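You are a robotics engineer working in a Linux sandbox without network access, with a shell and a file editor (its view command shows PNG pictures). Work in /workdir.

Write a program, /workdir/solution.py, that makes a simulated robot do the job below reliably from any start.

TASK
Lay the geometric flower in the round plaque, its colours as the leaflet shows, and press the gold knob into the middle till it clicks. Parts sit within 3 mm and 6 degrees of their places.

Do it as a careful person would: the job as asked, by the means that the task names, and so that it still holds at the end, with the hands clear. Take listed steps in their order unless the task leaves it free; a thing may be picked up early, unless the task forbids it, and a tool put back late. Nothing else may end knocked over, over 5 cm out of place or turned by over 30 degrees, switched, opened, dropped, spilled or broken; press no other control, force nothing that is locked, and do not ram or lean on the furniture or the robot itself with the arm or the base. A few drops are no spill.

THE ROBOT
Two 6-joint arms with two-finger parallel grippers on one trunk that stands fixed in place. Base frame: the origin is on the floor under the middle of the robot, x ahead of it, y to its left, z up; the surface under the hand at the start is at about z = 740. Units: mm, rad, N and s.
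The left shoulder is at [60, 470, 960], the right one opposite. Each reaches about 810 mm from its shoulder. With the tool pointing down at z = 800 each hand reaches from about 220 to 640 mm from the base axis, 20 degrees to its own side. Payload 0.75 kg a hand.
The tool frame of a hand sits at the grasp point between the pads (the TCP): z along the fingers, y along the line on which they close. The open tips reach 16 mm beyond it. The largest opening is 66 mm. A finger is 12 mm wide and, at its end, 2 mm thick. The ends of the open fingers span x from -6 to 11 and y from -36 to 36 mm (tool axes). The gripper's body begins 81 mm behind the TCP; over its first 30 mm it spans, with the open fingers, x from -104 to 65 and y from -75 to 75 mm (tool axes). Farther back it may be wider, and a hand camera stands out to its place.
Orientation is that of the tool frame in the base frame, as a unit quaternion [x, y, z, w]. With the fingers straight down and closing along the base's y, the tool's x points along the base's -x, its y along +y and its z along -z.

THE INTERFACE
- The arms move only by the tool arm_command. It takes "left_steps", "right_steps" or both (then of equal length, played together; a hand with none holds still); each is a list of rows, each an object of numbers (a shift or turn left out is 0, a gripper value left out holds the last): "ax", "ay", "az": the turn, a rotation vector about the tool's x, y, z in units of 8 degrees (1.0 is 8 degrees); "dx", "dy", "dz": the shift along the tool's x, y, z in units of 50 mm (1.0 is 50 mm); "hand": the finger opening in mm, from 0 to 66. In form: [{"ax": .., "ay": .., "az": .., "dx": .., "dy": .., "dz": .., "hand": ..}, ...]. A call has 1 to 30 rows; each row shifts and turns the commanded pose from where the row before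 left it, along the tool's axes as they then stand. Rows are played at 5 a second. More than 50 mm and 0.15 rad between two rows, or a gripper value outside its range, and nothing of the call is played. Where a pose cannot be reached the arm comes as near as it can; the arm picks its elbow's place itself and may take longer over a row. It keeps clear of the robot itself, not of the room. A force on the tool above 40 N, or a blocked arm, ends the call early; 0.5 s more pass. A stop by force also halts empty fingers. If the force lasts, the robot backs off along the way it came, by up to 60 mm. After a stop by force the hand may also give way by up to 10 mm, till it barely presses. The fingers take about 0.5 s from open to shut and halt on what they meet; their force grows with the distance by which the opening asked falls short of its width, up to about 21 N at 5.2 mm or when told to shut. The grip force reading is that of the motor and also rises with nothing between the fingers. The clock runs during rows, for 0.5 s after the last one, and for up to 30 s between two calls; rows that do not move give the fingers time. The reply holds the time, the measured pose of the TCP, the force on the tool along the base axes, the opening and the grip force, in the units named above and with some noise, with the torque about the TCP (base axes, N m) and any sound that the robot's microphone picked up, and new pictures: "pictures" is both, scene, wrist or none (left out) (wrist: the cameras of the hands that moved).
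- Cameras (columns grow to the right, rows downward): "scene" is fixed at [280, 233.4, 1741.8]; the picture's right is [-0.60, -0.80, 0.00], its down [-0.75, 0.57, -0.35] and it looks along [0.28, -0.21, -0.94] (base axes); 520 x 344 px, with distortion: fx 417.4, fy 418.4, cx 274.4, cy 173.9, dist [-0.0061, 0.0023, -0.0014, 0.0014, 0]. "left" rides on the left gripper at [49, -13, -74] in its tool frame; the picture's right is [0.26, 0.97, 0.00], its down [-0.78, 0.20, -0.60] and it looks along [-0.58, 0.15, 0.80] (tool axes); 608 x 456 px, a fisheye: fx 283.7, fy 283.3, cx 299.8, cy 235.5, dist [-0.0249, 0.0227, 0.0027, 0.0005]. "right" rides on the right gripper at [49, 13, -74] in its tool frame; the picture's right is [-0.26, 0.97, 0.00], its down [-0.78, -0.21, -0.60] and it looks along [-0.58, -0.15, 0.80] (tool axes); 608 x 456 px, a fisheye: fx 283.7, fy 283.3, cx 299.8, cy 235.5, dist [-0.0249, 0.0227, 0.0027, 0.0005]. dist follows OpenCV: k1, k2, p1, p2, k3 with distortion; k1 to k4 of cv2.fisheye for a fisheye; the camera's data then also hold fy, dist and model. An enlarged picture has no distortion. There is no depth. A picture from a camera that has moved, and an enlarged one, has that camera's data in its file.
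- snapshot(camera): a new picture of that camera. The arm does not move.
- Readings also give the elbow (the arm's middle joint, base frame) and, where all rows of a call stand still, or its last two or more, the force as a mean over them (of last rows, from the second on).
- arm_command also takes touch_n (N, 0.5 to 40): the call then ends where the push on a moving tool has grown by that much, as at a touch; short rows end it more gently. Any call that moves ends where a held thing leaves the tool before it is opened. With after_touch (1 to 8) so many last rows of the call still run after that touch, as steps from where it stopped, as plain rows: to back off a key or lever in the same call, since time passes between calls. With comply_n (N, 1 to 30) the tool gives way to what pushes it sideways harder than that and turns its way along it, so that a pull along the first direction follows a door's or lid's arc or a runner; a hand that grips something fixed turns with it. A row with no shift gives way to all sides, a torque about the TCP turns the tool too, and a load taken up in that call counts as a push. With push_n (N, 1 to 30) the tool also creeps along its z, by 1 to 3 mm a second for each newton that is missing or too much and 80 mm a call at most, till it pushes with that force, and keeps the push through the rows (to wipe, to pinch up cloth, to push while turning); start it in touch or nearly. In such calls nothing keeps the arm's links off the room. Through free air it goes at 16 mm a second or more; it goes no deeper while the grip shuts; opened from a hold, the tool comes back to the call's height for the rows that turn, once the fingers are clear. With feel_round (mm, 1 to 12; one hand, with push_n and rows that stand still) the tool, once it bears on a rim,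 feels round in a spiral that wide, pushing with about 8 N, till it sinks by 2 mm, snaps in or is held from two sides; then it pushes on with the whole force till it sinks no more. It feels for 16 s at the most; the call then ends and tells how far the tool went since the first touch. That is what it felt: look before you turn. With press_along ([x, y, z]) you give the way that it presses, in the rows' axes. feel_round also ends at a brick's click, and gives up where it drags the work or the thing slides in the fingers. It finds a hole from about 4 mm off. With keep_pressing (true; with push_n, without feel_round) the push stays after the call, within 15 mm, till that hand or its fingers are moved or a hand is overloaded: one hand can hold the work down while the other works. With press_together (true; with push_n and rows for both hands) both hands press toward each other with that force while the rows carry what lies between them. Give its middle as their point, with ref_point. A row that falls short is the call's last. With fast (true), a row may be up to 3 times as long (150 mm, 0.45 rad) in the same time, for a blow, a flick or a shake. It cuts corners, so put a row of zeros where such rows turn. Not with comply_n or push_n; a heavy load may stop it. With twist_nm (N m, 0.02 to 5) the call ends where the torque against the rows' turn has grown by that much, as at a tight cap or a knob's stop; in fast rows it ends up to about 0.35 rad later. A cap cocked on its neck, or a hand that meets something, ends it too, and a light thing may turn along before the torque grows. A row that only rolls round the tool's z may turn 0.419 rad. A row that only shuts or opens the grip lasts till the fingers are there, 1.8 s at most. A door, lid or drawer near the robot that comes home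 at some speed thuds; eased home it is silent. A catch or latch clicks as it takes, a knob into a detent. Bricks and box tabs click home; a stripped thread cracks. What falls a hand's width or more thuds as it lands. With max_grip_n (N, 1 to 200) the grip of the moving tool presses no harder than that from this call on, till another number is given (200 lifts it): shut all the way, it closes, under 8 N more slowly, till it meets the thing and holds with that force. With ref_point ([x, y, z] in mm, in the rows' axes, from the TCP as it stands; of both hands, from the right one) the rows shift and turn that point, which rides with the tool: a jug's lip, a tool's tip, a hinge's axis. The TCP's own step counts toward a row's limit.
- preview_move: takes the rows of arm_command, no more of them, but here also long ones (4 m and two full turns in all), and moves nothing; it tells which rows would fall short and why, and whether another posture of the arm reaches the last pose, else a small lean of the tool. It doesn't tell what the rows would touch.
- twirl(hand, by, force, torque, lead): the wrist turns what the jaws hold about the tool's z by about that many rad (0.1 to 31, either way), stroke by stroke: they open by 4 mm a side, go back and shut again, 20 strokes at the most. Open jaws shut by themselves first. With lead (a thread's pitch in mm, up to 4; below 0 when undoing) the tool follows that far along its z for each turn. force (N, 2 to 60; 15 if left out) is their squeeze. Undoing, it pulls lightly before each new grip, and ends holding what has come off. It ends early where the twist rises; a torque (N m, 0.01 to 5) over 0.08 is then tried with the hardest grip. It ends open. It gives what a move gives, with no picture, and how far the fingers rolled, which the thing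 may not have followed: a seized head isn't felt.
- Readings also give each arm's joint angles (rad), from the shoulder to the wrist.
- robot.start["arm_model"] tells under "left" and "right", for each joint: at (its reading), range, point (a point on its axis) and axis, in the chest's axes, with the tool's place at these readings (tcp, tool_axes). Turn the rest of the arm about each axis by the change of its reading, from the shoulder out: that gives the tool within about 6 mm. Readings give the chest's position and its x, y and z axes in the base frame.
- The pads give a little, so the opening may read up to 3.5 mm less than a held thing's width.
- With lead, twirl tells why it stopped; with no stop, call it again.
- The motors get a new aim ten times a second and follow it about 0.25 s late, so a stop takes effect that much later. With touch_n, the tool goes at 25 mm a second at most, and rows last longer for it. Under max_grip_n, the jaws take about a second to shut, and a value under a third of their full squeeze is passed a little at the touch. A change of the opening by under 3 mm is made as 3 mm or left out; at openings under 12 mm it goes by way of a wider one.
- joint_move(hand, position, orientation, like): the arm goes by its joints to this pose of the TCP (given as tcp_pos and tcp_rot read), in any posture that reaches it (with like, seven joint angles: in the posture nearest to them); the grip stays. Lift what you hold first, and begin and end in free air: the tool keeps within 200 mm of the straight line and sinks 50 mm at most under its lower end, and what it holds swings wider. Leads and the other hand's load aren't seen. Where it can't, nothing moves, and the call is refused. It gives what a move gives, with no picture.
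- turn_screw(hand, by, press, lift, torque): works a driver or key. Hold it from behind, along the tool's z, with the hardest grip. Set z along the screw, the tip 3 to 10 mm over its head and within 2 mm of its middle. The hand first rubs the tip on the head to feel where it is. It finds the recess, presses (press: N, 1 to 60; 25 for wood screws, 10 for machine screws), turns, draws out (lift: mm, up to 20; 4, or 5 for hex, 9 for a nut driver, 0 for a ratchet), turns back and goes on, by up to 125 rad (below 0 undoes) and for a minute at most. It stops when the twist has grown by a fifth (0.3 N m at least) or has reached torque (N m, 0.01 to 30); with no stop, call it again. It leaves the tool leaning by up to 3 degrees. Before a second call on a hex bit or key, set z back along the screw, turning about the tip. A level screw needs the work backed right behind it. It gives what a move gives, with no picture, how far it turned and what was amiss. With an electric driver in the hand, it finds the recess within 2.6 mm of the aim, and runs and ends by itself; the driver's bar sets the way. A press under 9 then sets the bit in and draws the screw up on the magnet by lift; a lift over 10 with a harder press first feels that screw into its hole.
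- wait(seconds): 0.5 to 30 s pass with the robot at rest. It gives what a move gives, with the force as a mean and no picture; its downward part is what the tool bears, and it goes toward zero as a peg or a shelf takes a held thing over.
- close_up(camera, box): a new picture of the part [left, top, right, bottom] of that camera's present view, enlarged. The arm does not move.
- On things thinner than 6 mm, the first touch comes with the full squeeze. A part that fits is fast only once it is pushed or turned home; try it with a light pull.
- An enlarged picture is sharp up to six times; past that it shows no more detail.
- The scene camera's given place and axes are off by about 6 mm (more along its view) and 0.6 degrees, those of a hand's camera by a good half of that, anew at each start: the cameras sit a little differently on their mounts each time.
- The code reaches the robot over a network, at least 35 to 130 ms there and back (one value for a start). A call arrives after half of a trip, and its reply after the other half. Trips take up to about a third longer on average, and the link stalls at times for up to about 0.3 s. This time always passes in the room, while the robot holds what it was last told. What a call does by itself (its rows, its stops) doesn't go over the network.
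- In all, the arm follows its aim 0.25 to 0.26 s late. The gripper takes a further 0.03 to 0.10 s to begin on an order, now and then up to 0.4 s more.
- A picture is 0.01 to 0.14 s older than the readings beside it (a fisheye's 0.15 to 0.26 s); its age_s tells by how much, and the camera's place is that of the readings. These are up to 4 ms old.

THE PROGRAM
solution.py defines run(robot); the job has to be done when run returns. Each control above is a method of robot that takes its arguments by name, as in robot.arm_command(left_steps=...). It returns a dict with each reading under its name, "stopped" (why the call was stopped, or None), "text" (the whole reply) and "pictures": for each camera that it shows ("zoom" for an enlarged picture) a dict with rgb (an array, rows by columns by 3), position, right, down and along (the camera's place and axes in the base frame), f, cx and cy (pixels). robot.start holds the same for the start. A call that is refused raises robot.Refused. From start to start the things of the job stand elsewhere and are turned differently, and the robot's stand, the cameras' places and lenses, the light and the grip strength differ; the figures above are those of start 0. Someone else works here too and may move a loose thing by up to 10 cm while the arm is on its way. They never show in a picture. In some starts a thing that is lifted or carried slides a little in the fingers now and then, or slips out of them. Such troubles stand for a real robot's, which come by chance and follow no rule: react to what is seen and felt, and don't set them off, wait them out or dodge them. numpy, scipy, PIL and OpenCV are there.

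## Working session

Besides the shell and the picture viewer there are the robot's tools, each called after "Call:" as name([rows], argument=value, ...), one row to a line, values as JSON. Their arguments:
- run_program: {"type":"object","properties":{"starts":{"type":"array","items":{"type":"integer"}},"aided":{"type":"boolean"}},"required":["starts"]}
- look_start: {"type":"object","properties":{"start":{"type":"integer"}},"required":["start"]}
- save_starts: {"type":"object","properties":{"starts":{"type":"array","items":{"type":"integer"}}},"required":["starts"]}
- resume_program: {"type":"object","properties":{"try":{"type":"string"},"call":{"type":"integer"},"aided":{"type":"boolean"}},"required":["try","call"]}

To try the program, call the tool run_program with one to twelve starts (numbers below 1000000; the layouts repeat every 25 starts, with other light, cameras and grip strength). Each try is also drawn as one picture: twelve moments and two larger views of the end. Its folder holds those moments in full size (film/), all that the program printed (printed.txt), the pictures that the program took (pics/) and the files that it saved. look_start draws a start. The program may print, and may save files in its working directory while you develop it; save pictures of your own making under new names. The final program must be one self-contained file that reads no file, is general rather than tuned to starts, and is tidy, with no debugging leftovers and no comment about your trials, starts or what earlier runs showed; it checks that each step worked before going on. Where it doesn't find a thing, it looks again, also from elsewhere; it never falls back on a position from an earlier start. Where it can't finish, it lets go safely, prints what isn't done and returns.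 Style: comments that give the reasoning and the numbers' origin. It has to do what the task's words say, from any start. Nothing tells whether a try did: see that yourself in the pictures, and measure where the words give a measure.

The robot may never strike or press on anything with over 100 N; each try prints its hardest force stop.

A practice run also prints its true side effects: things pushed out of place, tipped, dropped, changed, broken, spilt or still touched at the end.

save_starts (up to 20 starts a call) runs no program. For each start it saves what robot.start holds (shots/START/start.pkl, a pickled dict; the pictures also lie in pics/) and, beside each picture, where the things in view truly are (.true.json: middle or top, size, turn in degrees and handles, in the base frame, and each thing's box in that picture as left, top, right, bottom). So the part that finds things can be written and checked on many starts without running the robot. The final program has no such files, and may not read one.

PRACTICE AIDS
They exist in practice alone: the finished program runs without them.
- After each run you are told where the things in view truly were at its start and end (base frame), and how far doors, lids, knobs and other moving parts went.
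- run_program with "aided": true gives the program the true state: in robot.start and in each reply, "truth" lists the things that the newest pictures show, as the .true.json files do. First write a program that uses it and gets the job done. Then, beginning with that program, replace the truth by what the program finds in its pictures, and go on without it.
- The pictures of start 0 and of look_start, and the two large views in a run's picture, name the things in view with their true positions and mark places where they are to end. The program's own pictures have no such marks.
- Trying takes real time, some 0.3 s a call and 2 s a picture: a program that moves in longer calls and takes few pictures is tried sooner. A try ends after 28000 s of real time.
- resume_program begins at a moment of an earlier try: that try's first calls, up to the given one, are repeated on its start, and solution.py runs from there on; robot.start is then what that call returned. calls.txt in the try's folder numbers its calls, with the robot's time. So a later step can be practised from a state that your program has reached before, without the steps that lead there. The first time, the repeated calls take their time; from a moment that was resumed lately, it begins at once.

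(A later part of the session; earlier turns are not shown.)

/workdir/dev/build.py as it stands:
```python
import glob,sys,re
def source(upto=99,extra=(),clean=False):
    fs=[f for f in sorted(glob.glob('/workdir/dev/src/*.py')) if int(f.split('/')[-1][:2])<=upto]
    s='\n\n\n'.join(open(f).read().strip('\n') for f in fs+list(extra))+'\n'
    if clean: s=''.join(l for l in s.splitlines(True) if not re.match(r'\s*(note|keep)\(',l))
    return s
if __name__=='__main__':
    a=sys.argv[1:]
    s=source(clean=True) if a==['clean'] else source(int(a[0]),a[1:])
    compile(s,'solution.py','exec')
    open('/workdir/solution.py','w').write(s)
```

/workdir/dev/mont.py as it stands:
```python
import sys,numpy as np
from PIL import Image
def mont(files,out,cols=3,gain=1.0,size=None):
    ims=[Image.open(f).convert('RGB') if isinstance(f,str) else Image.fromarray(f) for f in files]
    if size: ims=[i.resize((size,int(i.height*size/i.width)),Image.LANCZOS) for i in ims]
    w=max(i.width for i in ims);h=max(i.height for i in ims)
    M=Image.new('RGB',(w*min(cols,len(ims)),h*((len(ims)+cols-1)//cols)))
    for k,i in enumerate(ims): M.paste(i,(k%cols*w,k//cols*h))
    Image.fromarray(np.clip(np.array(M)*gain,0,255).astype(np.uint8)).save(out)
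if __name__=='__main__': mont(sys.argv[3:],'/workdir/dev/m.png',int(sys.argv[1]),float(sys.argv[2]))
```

View /workdir/dev/m.png

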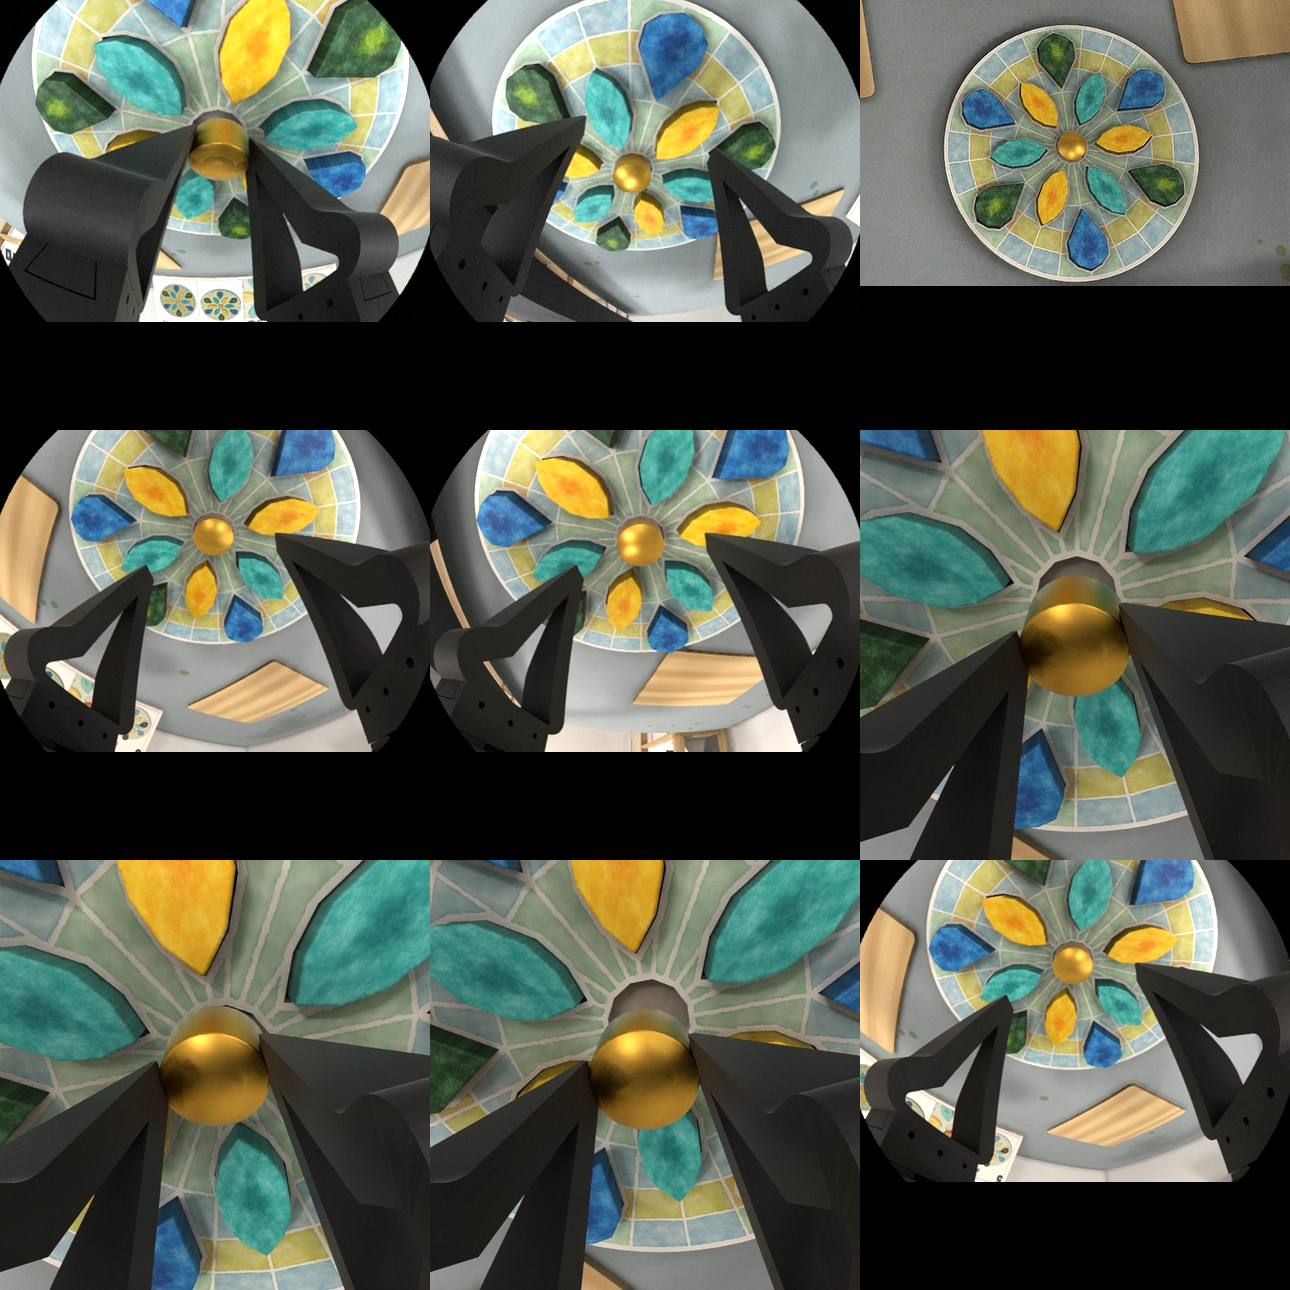

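View /workdir/dev/z.png

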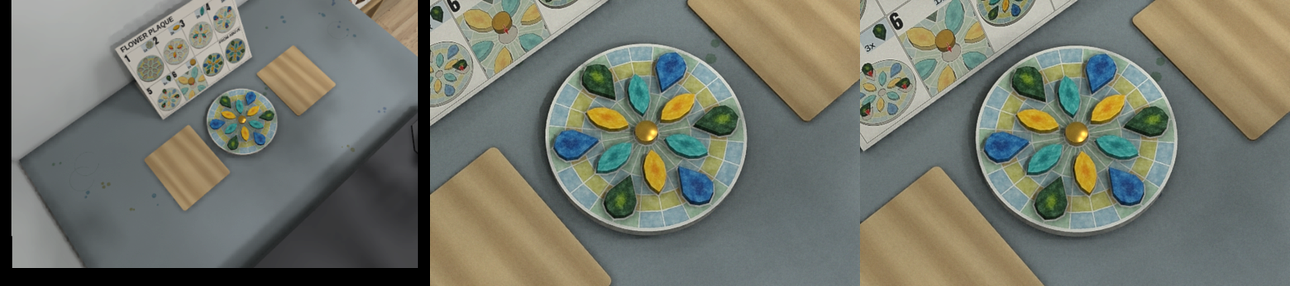

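Call:
run_program(starts=[31,32,36,37,38,39,41,42,45,46], aided=false)

```text
start 31: the program ran to its end; ended at 863 s after 566 calls; force stops 0; side effects: none; picture: runs/037_start31/film.png
truly, at the start (base frame, mm): round plaque middle [558.0, -5.0, 751.0], turned -90.0 degrees; yellow petal middle [478.0, 309.0, 754.0], turned -173.0 degrees; teal petal middle [470.0, 256.0, 754.0], turned -3.0 degrees; yellow petal middle [628.0, 327.0, 754.0], turned -23.0 degrees; teal petal middle [482.0, 183.0, 754.0], turned 104.0 degrees; yellow petal middle [613.0, 164.0, 754.0], turned 149.0 degrees; teal petal middle [556.0, 258.0, 754.0], turned 6.0 degrees; blue petal middle [506.0, -215.0, 754.0], turned -41.0 degrees; green petal middle [436.0, -375.0, 753.0], turned 72.0 degrees; blue petal middle [618.0, -183.0, 754.0], turned -150.0 degrees; green petal middle [537.0, -356.0, 754.0], turned -67.0 degrees; blue petal middle [624.0, -333.0, 754.0], turned -79.0 degrees; green petal middle [589.0, -265.0, 754.0], turned 4.0 degrees; gold knob middle [653.0, 270.0, 756.0], turned 68.0 degrees; slim petal board middle [540.0, 258.0, 743.0], turned -88.0 degrees; wide petal board middle [548.0, -265.0, 743.0], turned -90.0 degrees
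truly, at the end (base frame, mm): round plaque middle [534.0, -7.0, 751.0], turned -90.0 degrees; yellow petal middle [534.0, -59.0, 765.0], turned 90.0 degrees; teal petal middle [579.0, -33.0, 765.0], turned -31.0 degrees; yellow petal middle [578.0, 19.0, 765.0], turned 32.0 degrees; teal petal middle [489.0, -33.0, 765.0], turned -149.0 degrees; yellow petal middle [488.0, 19.0, 765.0], turned 149.0 degrees; teal petal middle [533.0, 45.0, 765.0], turned -89.0 degrees; blue petal middle [577.0, 69.0, 765.0], turned 60.0 degrees; green petal middle [621.0, -6.0, 765.0], turned 0.0 degrees; blue petal middle [578.0, -82.0, 765.0], turned -60.0 degrees; green petal middle [489.0, 68.0, 765.0], turned 120.0 degrees; blue petal middle [447.0, -8.0, 765.0], turned -180.0 degrees; green petal middle [490.0, -83.0, 765.0], turned -120.0 degrees; gold knob middle [534.0, -7.0, 767.0], turned 59.0 degrees
Looking again: a blue petal is not where it was seen
The flower is laid and the knob has clicked.

start 32: the program ran to its end; ended at 816 s after 535 calls; force stops 0; side effects: none; picture: runs/037_start32/film.png
truly, at the start (base frame, mm): round plaque middle [558.0, -5.0, 751.0], turned -90.0 degrees; yellow petal middle [478.0, 319.0, 754.0], turned 7.0 degrees; teal petal middle [478.0, 255.0, 754.0], turned -5.0 degrees; yellow petal middle [661.0, 364.0, 753.0], turned 116.0 degrees; teal petal middle [478.0, 191.0, 754.0], turned 3.0 degrees; yellow petal middle [544.0, 189.0, 754.0], turned 106.0 degrees; teal petal middle [564.0, 255.0, 754.0], turned 4.0 degrees; blue petal middle [456.0, -203.0, 754.0], turned -29.0 degrees; green petal middle [611.0, -367.0, 754.0], turned -67.0 degrees; blue petal middle [566.0, -179.0, 754.0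], turned 108.0 degrees; green petal middle [441.0, -329.0, 754.0], turned 173.0 degrees; blue petal middle [670.0, -238.0, 753.0], turned -79.0 degrees; green petal middle [605.0, -287.0, 754.0], turned 104.0 degrees; gold knob middle [599.0, 201.0, 756.0], turned 10.0 degrees; slim petal board middle [548.0, 255.0, 743.0], turned -90.0 degrees; wide petal board middle [548.0, -265.0, 743.0], turned -90.0 degrees
truly, at the end (base frame, mm): round plaque middle [542.0, -4.0, 751.0], turned -89.0 degrees; yellow petal middle [542.0, -56.0, 765.0], turned -89.0 degrees; teal petal middle [587.0, -30.0, 765.0], turned -31.0 degrees; yellow petal middle [496.0, 22.0, 765.0], turned 150.0 degrees; teal petal middle [497.0, -30.0, 765.0], turned -149.0 degrees; yellow petal middle [586.0, 22.0, 765.0], turned 32.0 degrees; teal petal middle [541.0, 47.0, 765.0], turned -89.0 degrees; blue petal middle [585.0, 72.0, 765.0], turned 61.0 degrees; green petal middle [497.0, 71.0, 765.0], turned 121.0 degrees; blue petal middle [586.0, -80.0, 765.0], turned -59.0 degrees; green petal middle [629.0, -4.0, 765.0], turned 1.0 degrees; blue petal middle [456.0, -5.0, 765.0], turned -179.0 degrees; green petal middle [498.0, -81.0, 765.0], turned -120.0 degrees; gold knob middle [542.0, -4.0, 767.0], turned -1.0 degrees; wide petal board middle [548.0, -267.0, 743.0], turned -91.0 degrees
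The flower is laid and the knob has clicked.

start 36: the program ran to its end; ended at 961 s after 627 calls; force stops 0; side effects: none; picture: runs/037_start36/film.png
truly, at the start (base frame, mm): round plaque middle [561.0, -17.0, 751.0], turned -92.0 degrees; yellow petal middle [478.0, 319.0, 754.0], turned 7.0 degrees; teal petal middle [478.0, 255.0, 754.0], turned -5.0 degrees; yellow petal middle [624.0, 295.0, 754.0], turned -179.0 degrees; teal petal middle [386.0, 347.0, 748.0], turned -65.0 degrees; yellow petal middle [519.0, 204.0, 754.0], turned 156.0 degrees; teal petal middle [564.0, 255.0, 754.0], turned 4.0 degrees; blue petal middle [571.0, -349.0, 754.0], turned 90.0 degrees; green petal middle [501.0, -288.0, 754.0], turned -107.0 degrees; blue petal middle [657.0, -242.0, 754.0], turned 113.0 degrees; green petal middle [421.0, -345.0, 752.0], turned 68.0 degrees; blue petal middle [499.0, -369.0, 754.0], turned -90.0 degrees; green petal middle [678.0, -334.0, 752.0], turned 131.0 degrees; gold knob middle [645.0, 205.0, 756.0], turned -97.0 degrees; wide petal board middle [549.0, -266.0, 743.0], turned -91.0 degrees; slim petal board middle [548.0, 255.0, 743.0], turned -90.0 degrees
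truly, at the end (base frame, mm): round plaque middle [551.0, -17.0, 751.0], turned -93.0 degrees; yellow petal middle [547.0, -69.0, 765.0], turned -93.0 degrees; teal petal middle [503.0, -40.0, 764.0], turned 27.0 degrees; yellow petal middle [506.0, 12.0, 765.0], turned 146.0 degrees; teal petal middle [593.0, -46.0, 765.0], turned 145.0 degrees; yellow petal middle [596.0, 6.0, 765.0], turned -153.0 degrees; teal petal middle [553.0, 35.0, 765.0], turned -93.0 degrees; blue petal middle [589.0, -96.0, 765.0], turned -63.0 degrees; green petal middle [511.0, 61.0, 765.0], turned 117.0 degrees; blue petal middle [462.0, -12.0, 765.0], turned 177.0 degrees; green petal middle [637.0, -22.0, 765.0], turned -3.0 degrees; blue petal middle [599.0, 56.0, 765.0], turned 57.0 degrees; green petal middle [502.0, -90.0, 765.0], turned -123.0 degrees; gold knob middle [551.0, -17.0, 767.0], turned -108.0 degrees; wide petal board middle [549.0, -267.0, 743.0], turned -91.0 degrees
Looking again: a blue petal did not come between the fingers
The flower is laid and the knob has clicked.

start 37: the program ran to its end; ended at 988 s after 656 calls; force stops 0; side effects: none; picture: runs/037_start37/film.png
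truly, at the start (base frame, mm): round plaque middle [558.0, 8.0, 751.0], turned -86.0 degrees; yellow petal middle [475.0, 322.0, 754.0], turned 11.0 degrees; teal petal middle [479.0, 258.0, 754.0], turned -1.0 degrees; yellow petal middle [560.0, 328.0, 754.0], turned -4.0 degrees; teal petal middle [483.0, 195.0, 754.0], turned 7.0 degrees; yellow petal middle [593.0, 186.0, 754.0], turned -10.0 degrees; teal petal middle [565.0, 264.0, 754.0], turned 8.0 degrees; blue petal middle [508.0, -221.0, 754.0], turned 14.0 degrees; green petal middle [515.0, -285.0, 754.0], turned -178.0 degrees; blue petal middle [665.0, -177.0, 754.0], turned -40.0 degrees; green petal middle [483.0, -359.0, 754.0], turned -155.0 degrees; blue petal middle [670.0, -291.0, 754.0], turned 94.0 degrees; green petal middle [591.0, -220.0, 754.0], turned -78.0 degrees; gold knob middle [657.0, 337.0, 756.0], turned 126.0 degrees; wide petal board middle [560.0, -279.0, 743.0], turned -83.0 degrees; slim petal board middle [549.0, 263.0, 743.0], turned -86.0 degrees
truly, at the end (base frame, mm): round plaque middle [540.0, 5.0, 751.0], turned -83.0 degrees; yellow petal middle [546.0, -46.0, 765.0], turned -84.0 degrees; teal petal middle [587.0, -16.0, 765.0], turned -25.0 degrees; yellow petal middle [581.0, 36.0, 765.0], turned 38.0 degrees; teal petal middle [498.0, -25.0, 765.0], turned -143.0 degrees; yellow petal middle [492.0, 26.0, 765.0], turned 156.0 degrees; teal petal middle [534.0, 57.0, 765.0], turned -84.0 degrees; blue petal middle [575.0, 85.0, 765.0], turned 67.0 degrees; green petal middle [488.0, 75.0, 765.0], turned 127.0 degrees; blue petal middle [454.0, -5.0, 765.0], turned -173.0 degrees; green petal middle [627.0, 15.0, 765.0], turned 7.0 degrees; blue petal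 middle [592.0, -65.0, 765.0], turned -53.0 degrees; green petal middle [505.0, -75.0, 765.0], turned -114.0 degrees; gold knob middle [540.0, 5.0, 767.0], turned -89.0 degrees
Looking again: a hand fell short of its way
Looking again: a hand fell short of its way
The flower is laid and the knob has clicked.

start 38: the program ran to its end; ended at 801 s after 525 calls; force stops 0; side effects: none; picture: runs/037_start38/film.png
truly, at the start (base frame, mm): round plaque middle [516.0, -12.0, 751.0], turned -94.0 degrees; yellow petal middle [399.0, 354.0, 748.0], turned -169.0 degrees; teal petal middle [478.0, 255.0, 754.0], turned -5.0 degrees; yellow petal middle [572.0, 171.0, 754.0], turned 146.0 degrees; teal petal middle [478.0, 191.0, 754.0], turned 3.0 degrees; yellow petal middle [633.0, 290.0, 754.0], turned -95.0 degrees; teal petal middle [564.0, 255.0, 754.0], turned 4.0 degrees; blue petal middle [503.0, -201.0, 754.0], turned 7.0 degrees; green petal middle [503.0, -265.0, 754.0], turned 175.0 degrees; blue petal middle [479.0, -330.0, 754.0], turned 84.0 degrees; green petal middle [664.0, -346.0, 754.0], turned 123.0 degrees; blue petal middle [580.0, -300.0, 754.0], turned 94.0 degrees; green petal middle [623.0, -219.0, 754.0], turned 71.0 degrees; gold knob middle [651.0, 169.0, 756.0], turned 65.0 degrees; wide petal board middle [548.0, -265.0, 743.0], turned -90.0 degrees
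truly, at the end (base frame, mm): round plaque middle [506.0, -12.0, 751.0], turned -96.0 degrees; yellow petal middle [500.0, -64.0, 765.0], turned 84.0 degrees; teal petal middle [547.0, -43.0, 765.0], turned -36.0 degrees; yellow petal middle [553.0, 9.0, 765.0], turned -155.0 degrees; teal petal middle [458.0, -34.0, 765.0], turned 24.0 degrees; yellow petal middle [463.0, 19.0, 765.0], turned -35.0 degrees; teal petal middle [511.0, 40.0, 765.0], turned -96.0 degrees; blue petal middle [419.0, -3.0, 765.0], turned 174.0 degrees; green petal middle [469.0, 68.0, 765.0], turned 114.0 degrees; blue petal middle [557.0, 59.0, 765.0], turned 54.0 degrees; green petal middle [454.0, -83.0, 764.0], turned -126.0 degrees; blue petal middle [541.0, -92.0, 765.0], turned -66.0 degrees; green petal middle [592.0, -21.0, 765.0], turned -6.0 degrees; gold knob middle [506.0, -12.0, 767.0], turned 48.0 degrees
The flower is laid and the knob has clicked.

start 39: the program ran to its end; ended at 931 s after 611 calls; force stops 0; side effects: none; picture: runs/037_start39/film.png
truly, at the start (base frame, mm): round plaque middle [547.0, 45.0, 751.0], turned -90.0 degrees; yellow petal middle [478.0, 369.0, 754.0], turned 7.0 degrees; teal petal middle [478.0, 305.0, 754.0], turned -5.0 degrees; yellow petal middle [645.0, 351.0, 754.0], turned 167.0 degrees; teal petal middle [478.0, 241.0, 754.0], turned 3.0 degrees; yellow petal middle [585.0, 252.0, 754.0], turned -130.0 degrees; teal petal middle [633.0, 415.0, 752.0], turned -138.0 degrees; blue petal middle [505.0, -140.0, 754.0], turned -58.0 degrees; green petal middle [508.0, -227.0, 754.0], turned -178.0 degrees; blue petal middle [650.0, -161.0, 754.0], turned -56.0 degrees; green petal middle [452.0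, -292.0, 754.0], turned 0.0 degrees; blue petal middle [563.0, -293.0, 754.0], turned 54.0 degrees; green petal middle [671.0, -286.0, 754.0], turned 114.0 degrees; gold knob middle [673.0, 274.0, 754.0], turned 165.0 degrees; slim petal board middle [548.0, 305.0, 743.0], turned -90.0 degrees; wide petal board middle [552.0, -221.0, 743.0], turned -83.0 degrees
truly, at the end (base frame, mm): round plaque middle [528.0, 41.0, 751.0], turned -88.0 degrees; yellow petal middle [530.0, -12.0, 765.0], turned -88.0 degrees; teal petal middle [573.0, 16.0, 765.0], turned -29.0 degrees; yellow petal middle [481.0, 64.0, 765.0], turned 151.0 degrees; teal petal middle [484.0, 12.0, 765.0], turned -148.0 degrees; yellow petal middle [571.0, 68.0, 765.0], turned -148.0 degrees; teal petal middle [525.0, 92.0, 765.0], turned 93.0 degrees; blue petal middle [575.0, -34.0, 765.0], turned -58.0 degrees; green petal middle [481.0, 114.0, 765.0], turned 122.0 degrees; blue petal middle [441.0, 36.0, 765.0], turned -178.0 degrees; green petal middle [615.0, 44.0, 765.0], turned 2.0 degrees; blue petal middle [568.0, 117.0, 765.0], turned 62.0 degrees; green petal middle [487.0, -37.0, 765.0], turned -118.0 degrees; gold knob middle [528.0, 41.0, 767.0], turned 159.0 degrees; slim petal board middle [548.0, 305.0, 743.0], turned -90.0 degrees
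The flower is laid and the knob has clicked.

start 41: the program ran to its end; ended at 1269 s after 836 calls; force stops 0; side effects: none; picture: runs/037_start41/film.png
truly, at the start (base frame, mm): round plaque middle [543.0, -48.0, 751.0], turned -88.0 degrees; yellow petal middle [387.0, 326.0, 748.0], turned 123.0 degrees; teal petal middle [478.0, 205.0, 754.0], turned -5.0 degrees; yellow petal middle [481.0, 310.0, 753.0], turned 170.0 degrees; teal petal middle [478.0, 141.0, 754.0], turned 3.0 degrees; yellow petal middle [577.0, 152.0, 754.0], turned -26.0 degrees; teal petal middle [564.0, 205.0, 754.0], turned 4.0 degrees; blue petal middle [512.0, -284.0, 754.0], turned 88.0 degrees; green petal middle [673.0, -272.0, 753.0], turned -179.0 degrees; blue petal middle [460.0, -254.0, 754.0], turned -86.0 degrees; green petal middle [421.0, -370.0, 753.0], turned -25.0 degrees; blue petal middle [543.0, -356.0, 754.0], turned -20.0 degrees; green petal middle [675.0, -407.0, 752.0], turned 120.0 degrees; gold knob middle [659.0, 213.0, 756.0], turned 108.0 degrees; wide petal board middle [548.0, -315.0, 743.0], turned -90.0 degrees; slim petal board middle [548.0, 205.0, 743.0], turned -90.0 degrees
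truly, at the end (base frame, mm): round plaque middle [530.0, -46.0, 751.0], turned -86.0 degrees; yellow petal middle [533.0, -98.0, 765.0], turned -86.0 degrees; teal petal middle [478.0, 205.0, 754.0], turned -5.0 degrees; yellow petal middle [482.0, -23.0, 765.0], turned 154.0 degrees; teal petal middle [478.0, 141.0, 754.0], turned 3.0 degrees; yellow petal middle [373.0, 225.0, 749.0], turned -39.0 degrees; teal petal middle [564.0, 205.0, 754.0], turned 4.0 degrees; blue petal middle [512.0, -284.0, 754.0], turned 88.0 degrees; green petal middle [673.0, -272.0, 753.0], turned -179.0 degrees; blue petal middle [460.0, -254.0, 754.0], turned -86.0 degrees; green petal middle [421.0, -370.0, 753.0], turned -25.0 degrees; blue petal middle [543.0, -356.0, 754.0], turned -20.0 degrees; green petal middle [675.0, -407.0, 752.0], turned 120.0 degrees; gold knob middle [659.0, 213.0, 756.0], turned 108.0 degrees
Giving up: a step did not come to its end
Not laid: yellow petal, yellow petal, teal petal, teal petal, teal petal, blue petal, blue petal, blue petal, green petal, green petal, green petal, gold knob
The knob has not clicked.

start 42: the program ran to its end; ended at 819 s after 532 calls; force stops 0; side effects: none; picture: runs/037_start42/film.png
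truly, at the start (base frame, mm): round plaque middle [554.0, 42.0, 751.0], turned -84.0 degrees; yellow petal middle [478.0, 369.0, 754.0], turned 7.0 degrees; teal petal middle [484.0, 299.0, 754.0], turned 71.0 degrees; yellow petal middle [647.0, 346.0, 754.0], turned 178.0 degrees; teal petal middle [478.0, 241.0, 754.0], turned 3.0 degrees; yellow petal middle [543.0, 243.0, 754.0], turned -105.0 degrees; teal petal middle [564.0, 305.0, 754.0], turned 4.0 degrees; blue petal middle [476.0, -141.0, 754.0], turned -86.0 degrees; green petal middle [671.0, -176.0, 752.0], turned 109.0 degrees; blue petal middle [589.0, -151.0, 754.0], turned -8.0 degrees; green petal middle [505.0, -309.0, 754.0], turned 103.0 degrees; blue petal middle [613.0, -261.0, 754.0], turned 171.0 degrees; green petal middle [487.0, -207.0, 754.0], turned 171.0 degrees; gold knob middle [572.0, 352.0, 756.0], turned 158.0 degrees; wide petal board middle [548.0, -215.0, 743.0], turned -90.0 degrees
truly, at the end (base frame, mm): round plaque middle [546.0, 41.0, 751.0], turned -81.0 degrees; yellow petal middle [554.0, -10.0, 765.0], turned -81.0 degrees; teal petal middle [594.0, 22.0, 765.0], turned -22.0 degrees; yellow petal middle [496.0, 59.0, 765.0], turned 159.0 degrees; teal petal middle [505.0, 8.0, 765.0], turned -140.0 degrees; yellow petal middle [585.0, 73.0, 765.0], turned -140.0 degrees; teal petal middle [537.0, 92.0, 765.0], turned -81.0 degrees; blue petal middle [601.0, -27.0, 765.0], turned -51.0 degrees; green petal middle [514.0, -41.0, 765.0], turned -111.0 degrees; blue petal middle [576.0, 122.0, 764.0], turned 69.0 degrees; green petal middle [631.0, 55.0, 765.0], turned 9.0 degrees; blue petal middle [458.0, 26.0, 765.0], turned -171.0 degrees; green petal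 middle [489.0, 109.0, 764.0], turned 129.0 degrees; gold knob middle [546.0, 41.0, 767.0], turned 82.0 degrees; slim petal board middle [548.0, 305.0, 743.0], turned -90.0 degrees
The flower is laid and the knob has clicked.

start 45: the program ran to its end; ended at 973 s after 612 calls; force stops 0; side effects: none; picture: runs/037_start45/film.png
truly, at the start (base frame, mm): round plaque middle [558.0, -5.0, 751.0], turned -90.0 degrees; yellow petal middle [462.0, 350.0, 754.0], turned 80.0 degrees; teal petal middle [478.0, 255.0, 754.0], turned -5.0 degrees; yellow petal middle [557.0, 360.0, 754.0], turned -101.0 degrees; teal petal middle [478.0, 191.0, 754.0], turned 3.0 degrees; yellow petal middle [633.0, 331.0, 754.0], turned 94.0 degrees; teal petal middle [548.0, 215.0, 754.0], turned -52.0 degrees; blue petal middle [549.0, -183.0, 754.0], turned 97.0 degrees; green petal middle [434.0, -346.0, 754.0], turned -77.0 degrees; blue petal middle [668.0, -319.0, 754.0], turned -29.0 degrees; green petal middle [524.0, -267.0, 754.0], turned 96.0 degrees; blue petal middle [556.0, -346.0, 754.0], turned -102.0 degrees; green petal middle [671.0, -194.0, 752.0], turned 121.0 degrees; gold knob middle [619.0, 158.0, 756.0], turned -74.0 degrees; slim petal board middle [548.0, 255.0, 743.0], turned -90.0 degrees; wide petal board middle [548.0, -265.0, 743.0], turned -90.0 degrees
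truly, at the end (base frame, mm): round plaque middle [542.0, -5.0, 751.0], turned -89.0 degrees; yellow petal middle [542.0, -57.0, 765.0], turned -89.0 degrees; teal petal middle [586.0, -30.0, 765.0], turned 150.0 degrees; yellow petal middle [585.0, 22.0, 765.0], turned -148.0 degrees; teal petal middle [496.0, -32.0, 765.0], turned -148.0 degrees; yellow petal middle [496.0, 20.0, 765.0], turned -29.0 degrees; teal petal middle [540.0, 47.0, 765.0], turned 91.0 degrees; blue petal middle [586.0, -80.0, 765.0], turned -59.0 degrees; green petal middle [628.0, -4.0, 765.0], turned 1.0 degrees; blue petal middle [455.0, -6.0, 765.0], turned -179.0 degrees; green petal middle [496.0, 70.0, 765.0], turned 121.0 degrees; blue petal middle [584.0, 71.0, 765.0], turned 61.0 degrees; green petal middle [498.0, -82.0, 765.0], turned -119.0 degrees; gold knob middle [542.0, -5.0, 767.0], turned -82.0 degrees; wide petal board middle [548.0, -265.0, 743.0], turned -90.0 degrees
The flower is laid and the knob has clicked.

start 46: the program ran to its end; ended at 902 s after 574 calls; force stops 0; side effects: none; picture: runs/037_start46/film.png
truly, at the start (base frame, mm): round plaque middle [586.0, -50.0, 751.0], turned -89.0 degrees; yellow petal middle [481.0, 268.0, 754.0], turned 7.0 degrees; teal petal middle [481.0, 204.0, 754.0], turned -5.0 degrees; yellow petal middle [551.0, 303.0, 754.0], turned 175.0 degrees; teal petal middle [481.0, 140.0, 754.0], turned 3.0 degrees; yellow petal middle [674.0, 234.0, 752.0], turned -87.0 degrees; teal petal middle [562.0, 189.0, 754.0], turned -17.0 degrees; blue petal middle [511.0, -234.0, 754.0], turned -84.0 degrees; green petal middle [669.0, -295.0, 753.0], turned -58.0 degrees; blue petal middle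 [589.0, -251.0, 754.0], turned -8.0 degrees; green petal middle [503.0, -379.0, 754.0], turned 3.0 degrees; blue petal middle [645.0, -376.0, 754.0], turned 119.0 degrees; green petal middle [502.0, -316.0, 754.0], turned -175.0 degrees; gold knob middle [650.0, 112.0, 756.0], turned 128.0 degrees; slim petal board middle [551.0, 204.0, 743.0], turned -90.0 degrees
truly, at the end (base frame, mm): round plaque middle [574.0, -45.0, 751.0], turned -86.0 degrees; yellow petal middle [577.0, -96.0, 765.0], turned -87.0 degrees; teal petal middle [620.0, -67.0, 765.0], turned -26.0 degrees; yellow petal middle [616.0, -16.0, 765.0], turned -145.0 degrees; teal petal middle [530.0, -74.0, 765.0], turned -145.0 degrees; yellow petal middle [527.0, -22.0, 765.0], turned -26.0 degrees; teal petal middle [570.0, 7.0, 765.0], turned -86.0 degrees; blue petal middle [612.0, 34.0, 765.0], turned 64.0 degrees; green petal middle [535.0, -124.0, 765.0], turned -116.0 degrees; blue petal middle [623.0, -117.0, 765.0], turned -56.0 degrees; green petal middle [661.0, -39.0, 765.0], turned 4.0 degrees; blue petal middle [487.0, -51.0, 765.0], turned -176.0 degrees; green petal middle [524.0, 27.0, 765.0], turned 124.0 degrees; gold knob middle [574.0, -45.0, 767.0], turned 145.0 degrees; wide petal board middle [548.0, -315.0, 743.0], turned -90.0 degrees
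The flower is laid and the knob has clicked.
```

View /workdir/runs/037_start41/film.png

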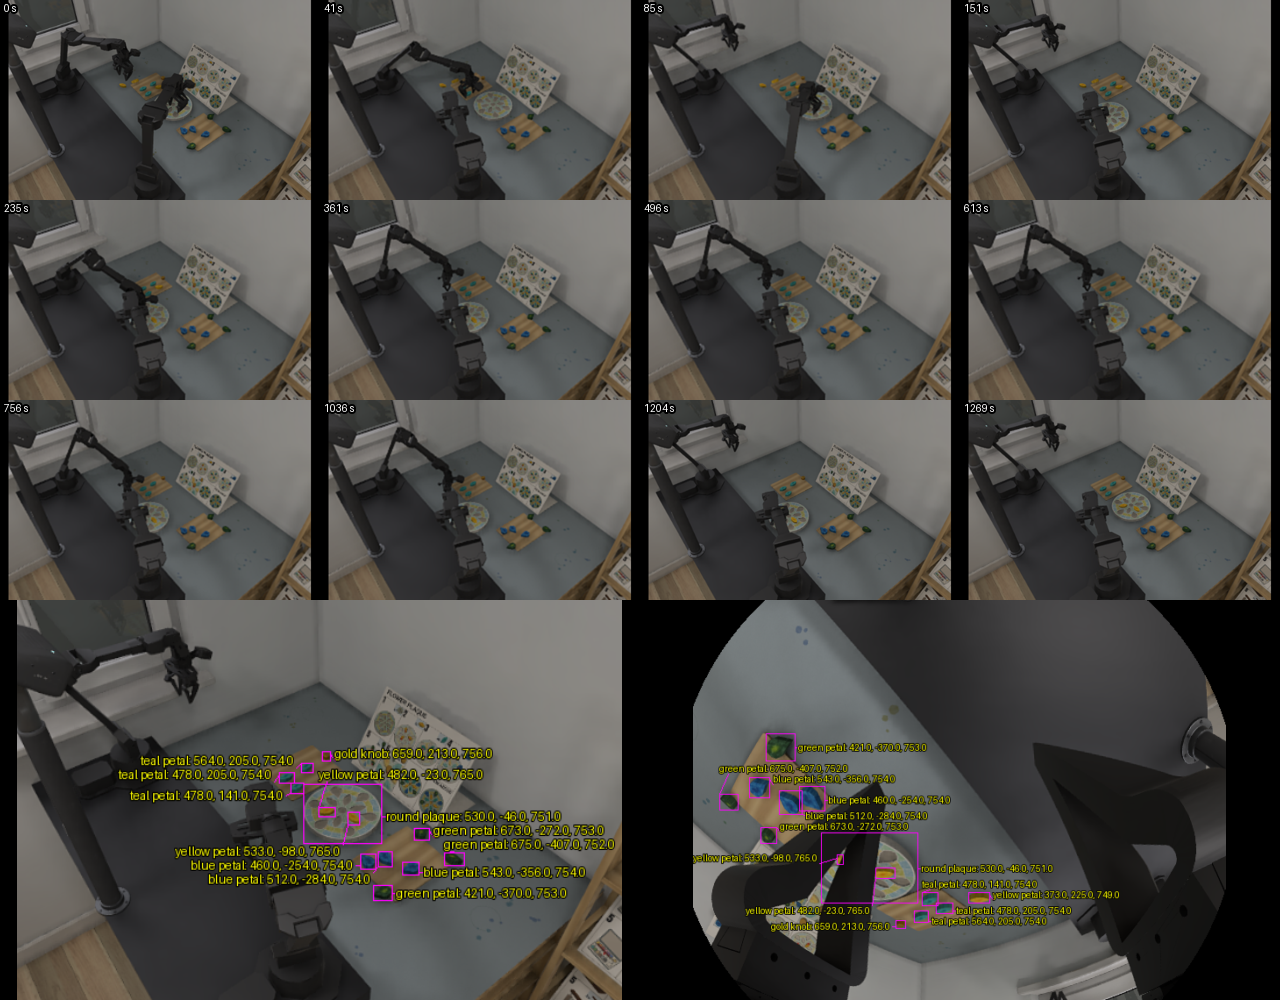

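```bash
cd /workdir; cp solution.py dev/sol037.py; cp -r dev/src dev/src_037; ls runs/037_start41/pics | grep png | sed 's/.png//' | tr '\n' ' ' | cut -c1-1800; echo; awk '$1>60 && $1<200' runs/037_start41/calls.txt | awk '{printf "%s:%s:%s ", $1,$2,substr($4,1,3)}'; cat dev/dbg.py; cat dev/S.py
```

```text
000_left 000_right 000_scene 006_scene 007_zoom 008_scene 009_zoom 010_zoom 011_zoom 012_zoom 016_left 018_left 021_left 024_left 027_left 029_left 032_left 038_left 042_scene 043_zoom 046_right 049_right 052_right 055_right 058_right 060_right 063_right 071_right 075_scene 076_zoom 077_scene 078_zoom 079_scene 080_zoom 081_zoom 082_zoom 090_left 095_right 114_scene 115_zoom 116_scene 117_zoom 118_zoom 119_zoom 122_left 126_left 134_zoom 135_left 138_zoom 139_left 149_left 152_left 155_left 162_zoom 163_left 165_zoom 166_left 181_left 183_left 188_left 201_left 204_left 218_left 221_left 234_left 237_left 250_left 254_left 267_left 270_left 283_left 286_left 299_left 302_left 315_left 318_left 331_left 334_left 347_left 350_left 363_left 366_left 379_left 383_left 395_left 398_left 411_left 414_left 427_left 430_left 442_left 446_left 458_left 461_left 474_left 477_left 490_left 493_left 505_left 508_left 521_left 524_left 536_left 539_left 552_left 555_left 567_left 571_left 583_left 586_left 598_left 602_left 614_left 617_left 629_left 633_left 645_left 648_left 660_left 664_left 676_left 679_left 691_left 694_left 707_left 710_left 722_left 725_left 738_left 741_left 753_left 756_left 768_left 772_left 785_left 788_left 800_left 803_left 816_left 819_left 831_left 834_left 847_scene 848_zoom 849_scene 850_zoom 851_zoom 852_zoom 858_left 862_right 890_scene 891_zoom 892_scene 893_zoom 894_zoom 895_zoom 

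61:99.5:clo 62:99.5:sna 63:99.8:clo 64:99.9:sna 65:100.0:clo 66:100.3:clo 67:100.6:clo 68:103.2:arm 69:107.4:arm 70:109.9:arm 71:114.1:arm 72:115.8:arm 73:115.9:sna 74:117.5:arm 75:119.5:arm 76:121.2:arm 77:121.3:sna 78:122.9:arm 79:125.1:arm 80:126.6:arm 81:128.2:arm 82:129.8:arm 83:131.3:arm 84:132.9:arm 85:134.4:arm 86:136.0:arm 87:137.5:arm 88:139.1:arm 89:140.6:arm 90:142.0:arm 91:145.8:arm 92:151.1:arm 93:151.2:sna 94:151.4:clo 95:151.6:sna 96:151.6:clo 97:152.0:clo 98:152.3:clo 99:154.9:arm 100:156.9:arm 101:156.9:sna 102:164.4:arm 103:166.2:arm 104:166.3:sna 105:167.9:arm 106:169.7:arm 107:170.9:arm 108:173.0:arm 109:179.6:arm 110:181.3:arm 111:181.4:clo 112:181.5:sna 113:182.9:arm 114:184.5:arm 115:184.6:clo 116:184.7:sna 117:186.5:arm 118:188.1:arm 119:189.6:arm 120:191.2:arm 121:192.5:arm 122:193.7:arm 123:195.6:arm 124:199.6:arm 125:199.7:sna 126:203.5:arm 127:203.6:sna 128:206.6:arm 129:208.1:arm 130:208.2:sna 131:210.4:arm 132:212.2:arm 133:213.3:arm 134:215.5:arm 135:218.9:arm 136:218.9:clo 137:219.1:sna 138:221.1:arm 139:221.1:clo 140:221.3:sna 141:222.7:arm 142:224.0:arm 143:225.4:arm 144:226.8:arm 145:228.5:arm 146:230.1:arm 147:231.8:arm 148:233.4:arm 149:234.7:arm 150:235.9:arm 151:237.6:arm 152:241.7:arm 153:241.7:sna 154:245.8:arm 155:245.8:sna 156:248.1:arm 157:249.5:arm 158:251.2:arm 159:251.3:sna 160:253.2:arm 161:254.9:arm 162:256.1:arm 163:258.0:arm 164:260.6:arm 165:262.9:arm 166:264.7:arm 167:266.1:arm 168:267.2:arm 169:269.4:arm 170:271.0:arm 171:271.0:sna 172:273.6:arm 173:275.3:arm 174:275.4:sna 175:276.8:arm 176:278.6:arm 177:279.7:arm 178:281.9:arm 179:283.2:arm 180:285.6:arm 181:287.4:arm 182:288.7:arm 183:289.9:arm 184:292.0:arm 185:293.4:arm 186:293.4:sna 187:295.9:arm 188:297.6:arm 189:297.7:sna 190:299.4:arm 191:301.1:arm 192:302.3:arm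 193:304.4:arm 194:305.8:arm 195:308.2:arm 196:309.9:arm 197:311.3:arm 198:312.4:arm 199:314.6:arm import pickle
LOG = []; NOTES = []; SPY = []
BUDGET = 1400
class Budget(BaseException): pass
def note(*a): NOTES.append(f'{SPY[0].n if SPY else 0} ' + ' '.join(map(str, a)))
class Spy:
    def __init__(s, robot):
        SPY[:] = [s]; s.r = robot; s.start = robot.start; s.Refused = robot.Refused; s.n = 0; s.t = 0; s.truth = robot.start.get('truth')
    def __getattr__(s, name):
        f = getattr(s.r, name)
        def g(**kw):
            if s.n > BUDGET: raise Budget()
            r = f(**kw); s.n += 1; s.t = r.get('time_s', s.t)
            if s.n == 1: note('KEYS', [k for k in r if not k.startswith(('left', 'right'))])
            if r.get('truth'): s.truth = r['truth']
            if r.get('stopped'): print('   STOPPED', s.n, r['stopped'][:70]); note('STOPPED', r['stopped'])
            odd = [l for l in r['text'].split('\n') if not l.startswith(('left_', 'right_', 'time_s', 'chest', 'left joints', 'right joints', 'stopped', 'taken', 'stops so far', 'force stops so far')) and 'it has an f' not in l and l.strip()]
            if odd and name != 'preview_move': note('TEXT', odd, [k for k in r if not k.startswith(('left', 'right'))])
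            return r
        return g
def f1(v): return np.round(np.asarray(v, float), 1).tolist()
def f2(v): return np.round(np.asarray(v, float), 2).tolist()
def eul(P): return np.degrees(Rotation.from_matrix(P.R).as_euler('xyz'))
def plain(v):
    if isinstance(v, Pose): return ('Pose', v.R, v.p)
    if isinstance(v, Picture): return ('Picture', {k: plain(x) for k, x in v.__dict__.items() if k in ('rgb','pose','focal','middle','fisheye','dist','read','tool','white')})
    if isinstance(v, (list, tuple)): return [plain(x) for x in v]
    if isinstance(v, dict): return {k: plain(x) for k, x in v.items()}
    return v
def keep(tag, **kw): LOG.append(dict(tag=tag, n=SPY[0].n if SPY else 0, **plain(kw)))
def dump(): pickle.dump(LOG, open('log.pkl', 'wb')); open('notes.txt', 'w').write('\n'.join(NOTES) + '\n')
_run = run
def run(robot):
    try: _run(Spy(robot))
    finally: print('calls', SPY[0].n, 't', SPY[0].t); dump()
import build as _b, pickle, json, time, glob, sys
from PIL import Image
from mont import mont
_s=_b.source(); open('/workdir/dev/_all.py','w').write(_s)
exec(compile(_s,'/workdir/dev/_all.py','exec'))
def note(*a): pass
def keep(*a,**k): pass
def f1(v): return np.round(np.asarray(v, float), 1).tolist()
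def f2(v): return np.round(np.asarray(v, float), 2).tolist()
np.set_printoptions(precision=2,suppress=True,linewidth=200)
def eul(P): return np.degrees(Rotation.from_matrix(P.R).as_euler('xyz'))
def unplain(v):
    if isinstance(v,tuple) and len(v) and isinstance(v[0],str) and v[0]=='Pose': return Pose(v[1],v[2])
    if isinstance(v,tuple) and len(v) and isinstance(v[0],str) and v[0]=='Picture':
        p=Picture.__new__(Picture); p.__dict__.update({k:unplain(x) for k,x in v[1].items()}); return p
    if isinstance(v,list): return [unplain(x) for x in v]
    if isinstance(v,dict): return {k:unplain(x) for k,x in v.items()}
    return v
def load(run): return unplain(pickle.load(open(f'/workdir/runs/{run}/log.pkl','rb')))
def truth_of(n):
    out={}
    for c in ('scene','left','right'):
        t=json.load(open(f'/workdir/shots/{n}/pics/000_{c}.true.json')); t=t['things'] if isinstance(t,dict) else t
        for x in t: out[(x['name'],tuple(x['centre']))]=x
    return list(out.values())
def overlay(pic,kind,pose,im=None,col=(255,0,255),up=1):
    im=(pic.rgb.copy() if up==1 else cv2.resize(pic.rgb,None,fx=up,fy=up,interpolation=cv2.INTER_CUBIC)) if im is None else im
    c=kind.silhouette(pose.inv().p); pts=np.vstack([np.linspace(a,b,5) for a,b in zip(c,np.roll(c,-1,0))])
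    uv=(pic.pixels(pose(pts))+.5)*up-.5; cv2.polylines(im,[np.int32(uv*16)],True,col,1,cv2.LINE_AA,4); return im
KN={k.name:k for k in KINDS}
def pic_file(path, white=None):
    d=json.load(open(path[:-4]+'.json')); d['rgb']=np.array(Image.open(path).convert('RGB')); return Picture(d,white)
```

```bash
cd /workdir/dev; cat build.py; grep -n "note(\|keep(" src/*.py | cut -c1-230 | head -70; sed 's/BUDGET = 1400/BUDGET = 200/' dbg.py > dbg200.py; python3 build.py 99 dbg200.py
```

```text
import glob,sys,re
def source(upto=99,extra=(),clean=False):
    fs=[f for f in sorted(glob.glob('/workdir/dev/src/*.py')) if int(f.split('/')[-1][:2])<=upto]
    s='\n\n\n'.join(open(f).read().strip('\n') for f in fs+list(extra))+'\n'
    if clean: s=''.join(l for l in s.splitlines(True) if not re.match(r'\s*(note|keep)\(',l))
    return s
if __name__=='__main__':
    a=sys.argv[1:]
    s=source(clean=True) if a==['clean'] else source(int(a[0]),a[1:])
    compile(s,'solution.py','exec')
    open('/workdir/solution.py','w').write(s)
src/30_plaque.py:160:        note('plaque', span, agree, f1(found.p - expected.p), f1(eul(expected.inv() @ found)))
src/40_parts.py:218:    note('   fits', [(f1((fits[0][0].inv() @ p).p), f1(eul(fits[0][0].inv() @ p)), f2(s)) for p, s in fits][1], f2(fits[0][1]))
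src/40_parts.py:315:    note('seated', kind.name, f1(off.p), f1(eul(off)[2]), f2(share), 'aside', f1(aside))
src/40_parts.py:316:    keep('seated', pic=picture, name=kind.name, place=place)
src/50_arm.py:223:        keep('steer', side=self.side, goal=reads[-1], start=reads[0], read=self.read, aim=self.aim, force=force, stretch=self.stretch(reads[-1]), F=self.force)
src/50_arm.py:240:            note('feel', f1(height - self.read.p[2]), f1(self.force))
src/55_calib.py:20:    note(arm.side, 'dq', f2(np.degrees(fit.x[:6])), 'shift', f1(fit.x[6:9]), 'cam', f2(np.degrees(fit.x[9:12])), f1(fit.x[12:]), 'res', f1(abs(fit.fun[:6 * len(views)].reshape(-1, 6)).max(1)))
src/55_calib.py:63:    note('pressed', f1(arm.pose.p - top.p), f1(arm.lag), f1(arm.force))
src/60_scene.py:36:        note('scene plaque', agree, f1(seen.p), f1(eul(seen)))
src/62_leaflet.py:42:        note('leaflet', f2(score), f1(math.degrees(yaw)), f1(view.place(*middle)), f2(likeness))
src/70_job.py:167:                    note('find', kind.name, f1(pose.p), f1(eul(pose)), f2(share))
src/70_job.py:172:        keep('find', pic=picture, name=kind.name, rough=rough, best=best, share=most)
src/70_job.py:179:            keep('noplaque', pic=picture, plaque=self.plaque, seated=list(self.seated))
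src/75_slide.py:52:        note('fingers', f1(arm.pose.p - top.p), f1(arm.lag), f1(math.degrees(math.pi - arm.pose.tilt)))
src/75_slide.py:79:        note('slide', f1(done), f1(now), [(f1(a.lag), f1(a.force)) for a in arms])
src/75_slide.py:117:    note('DRAW', f1(plaque.p), f1(math.degrees(plaque.yaw)), 'goal', f1(table.goal.p), f1(math.degrees(table.goal.yaw)))
src/75_slide.py:140:    note('BACK', f1(table.plaque.p), f1(math.degrees(table.plaque.yaw)), 'home', f1(table.home.p), f1(math.degrees(table.home.yaw)))
src/75_slide.py:151:    note('spread', f1(math.degrees(spread)))
src/80_lay.py:39:    note('pick err', f1(arm.pose.p - target.p))
src/80_lay.py:46:            note('pick err', f1(arm.pose.p - target.p))
src/80_lay.py:51:    note('width', arm.width)
src/80_lay.py:67:    note('held', f1(pose.p), f1((load.pose.inv() @ pose).p), f1(eul(load.pose.inv() @ pose)), f2(share))
src/80_lay.py:68:    keep('held', pic=picture, name=load.kind.name, expected=load.pose, held=pose, share=share)
src/80_lay.py:92:            note('hover', f1(point()), f1(eul(part())))
src/80_lay.py:115:    note('dip  ', f1(point()), f1(eul(part())), f1(arm.force))
src/80_lay.py:118:        note('dip  ', f1(point()), f1(eul(part())), f1(arm.force))
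src/80_lay.py:120:    note('ahead', f1(point()), f1(eul(part())), f1(arm.force))
src/80_lay.py:125:        note('half ', f1(point()), f1(part().p), f1(eul(part())), f1(arm.force))
src/80_lay.py:131:    note('level', f1(part().p), f1(eul(part())), f1(arm.force))
src/80_lay.py:160:    note('PUT DOWN', f1(place.p))
src/80_lay.py:172:    keep('patch', pics=pictures, name=kind.name, rough=rough, patch=patch)
src/80_lay.py:178:    note('ASKEW', kind.name, f1(middle), f1(math.degrees(yaw)), f1(width))
src/80_lay.py:185:    note('width', arm.width)
src/80_lay.py:208:    note('LAY FLAT', f1(tool(FINGERTIP)), lean, f1(eul(tool)), f1(math.degrees(arm.roll(tool))))
src/80_lay.py:267:    note('PLAN', kind.name, 'pocket', seats[0].index, 'direct', direct, 'lengthwise', grasp.lengthwise, f2(grasp.key), 'cost', f1(cost), 'opening', f1(grasp.opening))
src/80_lay.py:322:    note('dome', f1(arm.pose.p - dome.p), f1(arm.force))
src/80_lay.py:327:        note('press', force, f1(arm.pose.p - dome.p), f1(arm.force), table.link.clicks)
src/90_run.py:25:            note('TROUBLE', trouble, '' if isinstance(trouble, Trouble) else __import__('traceback').format_exc())
```

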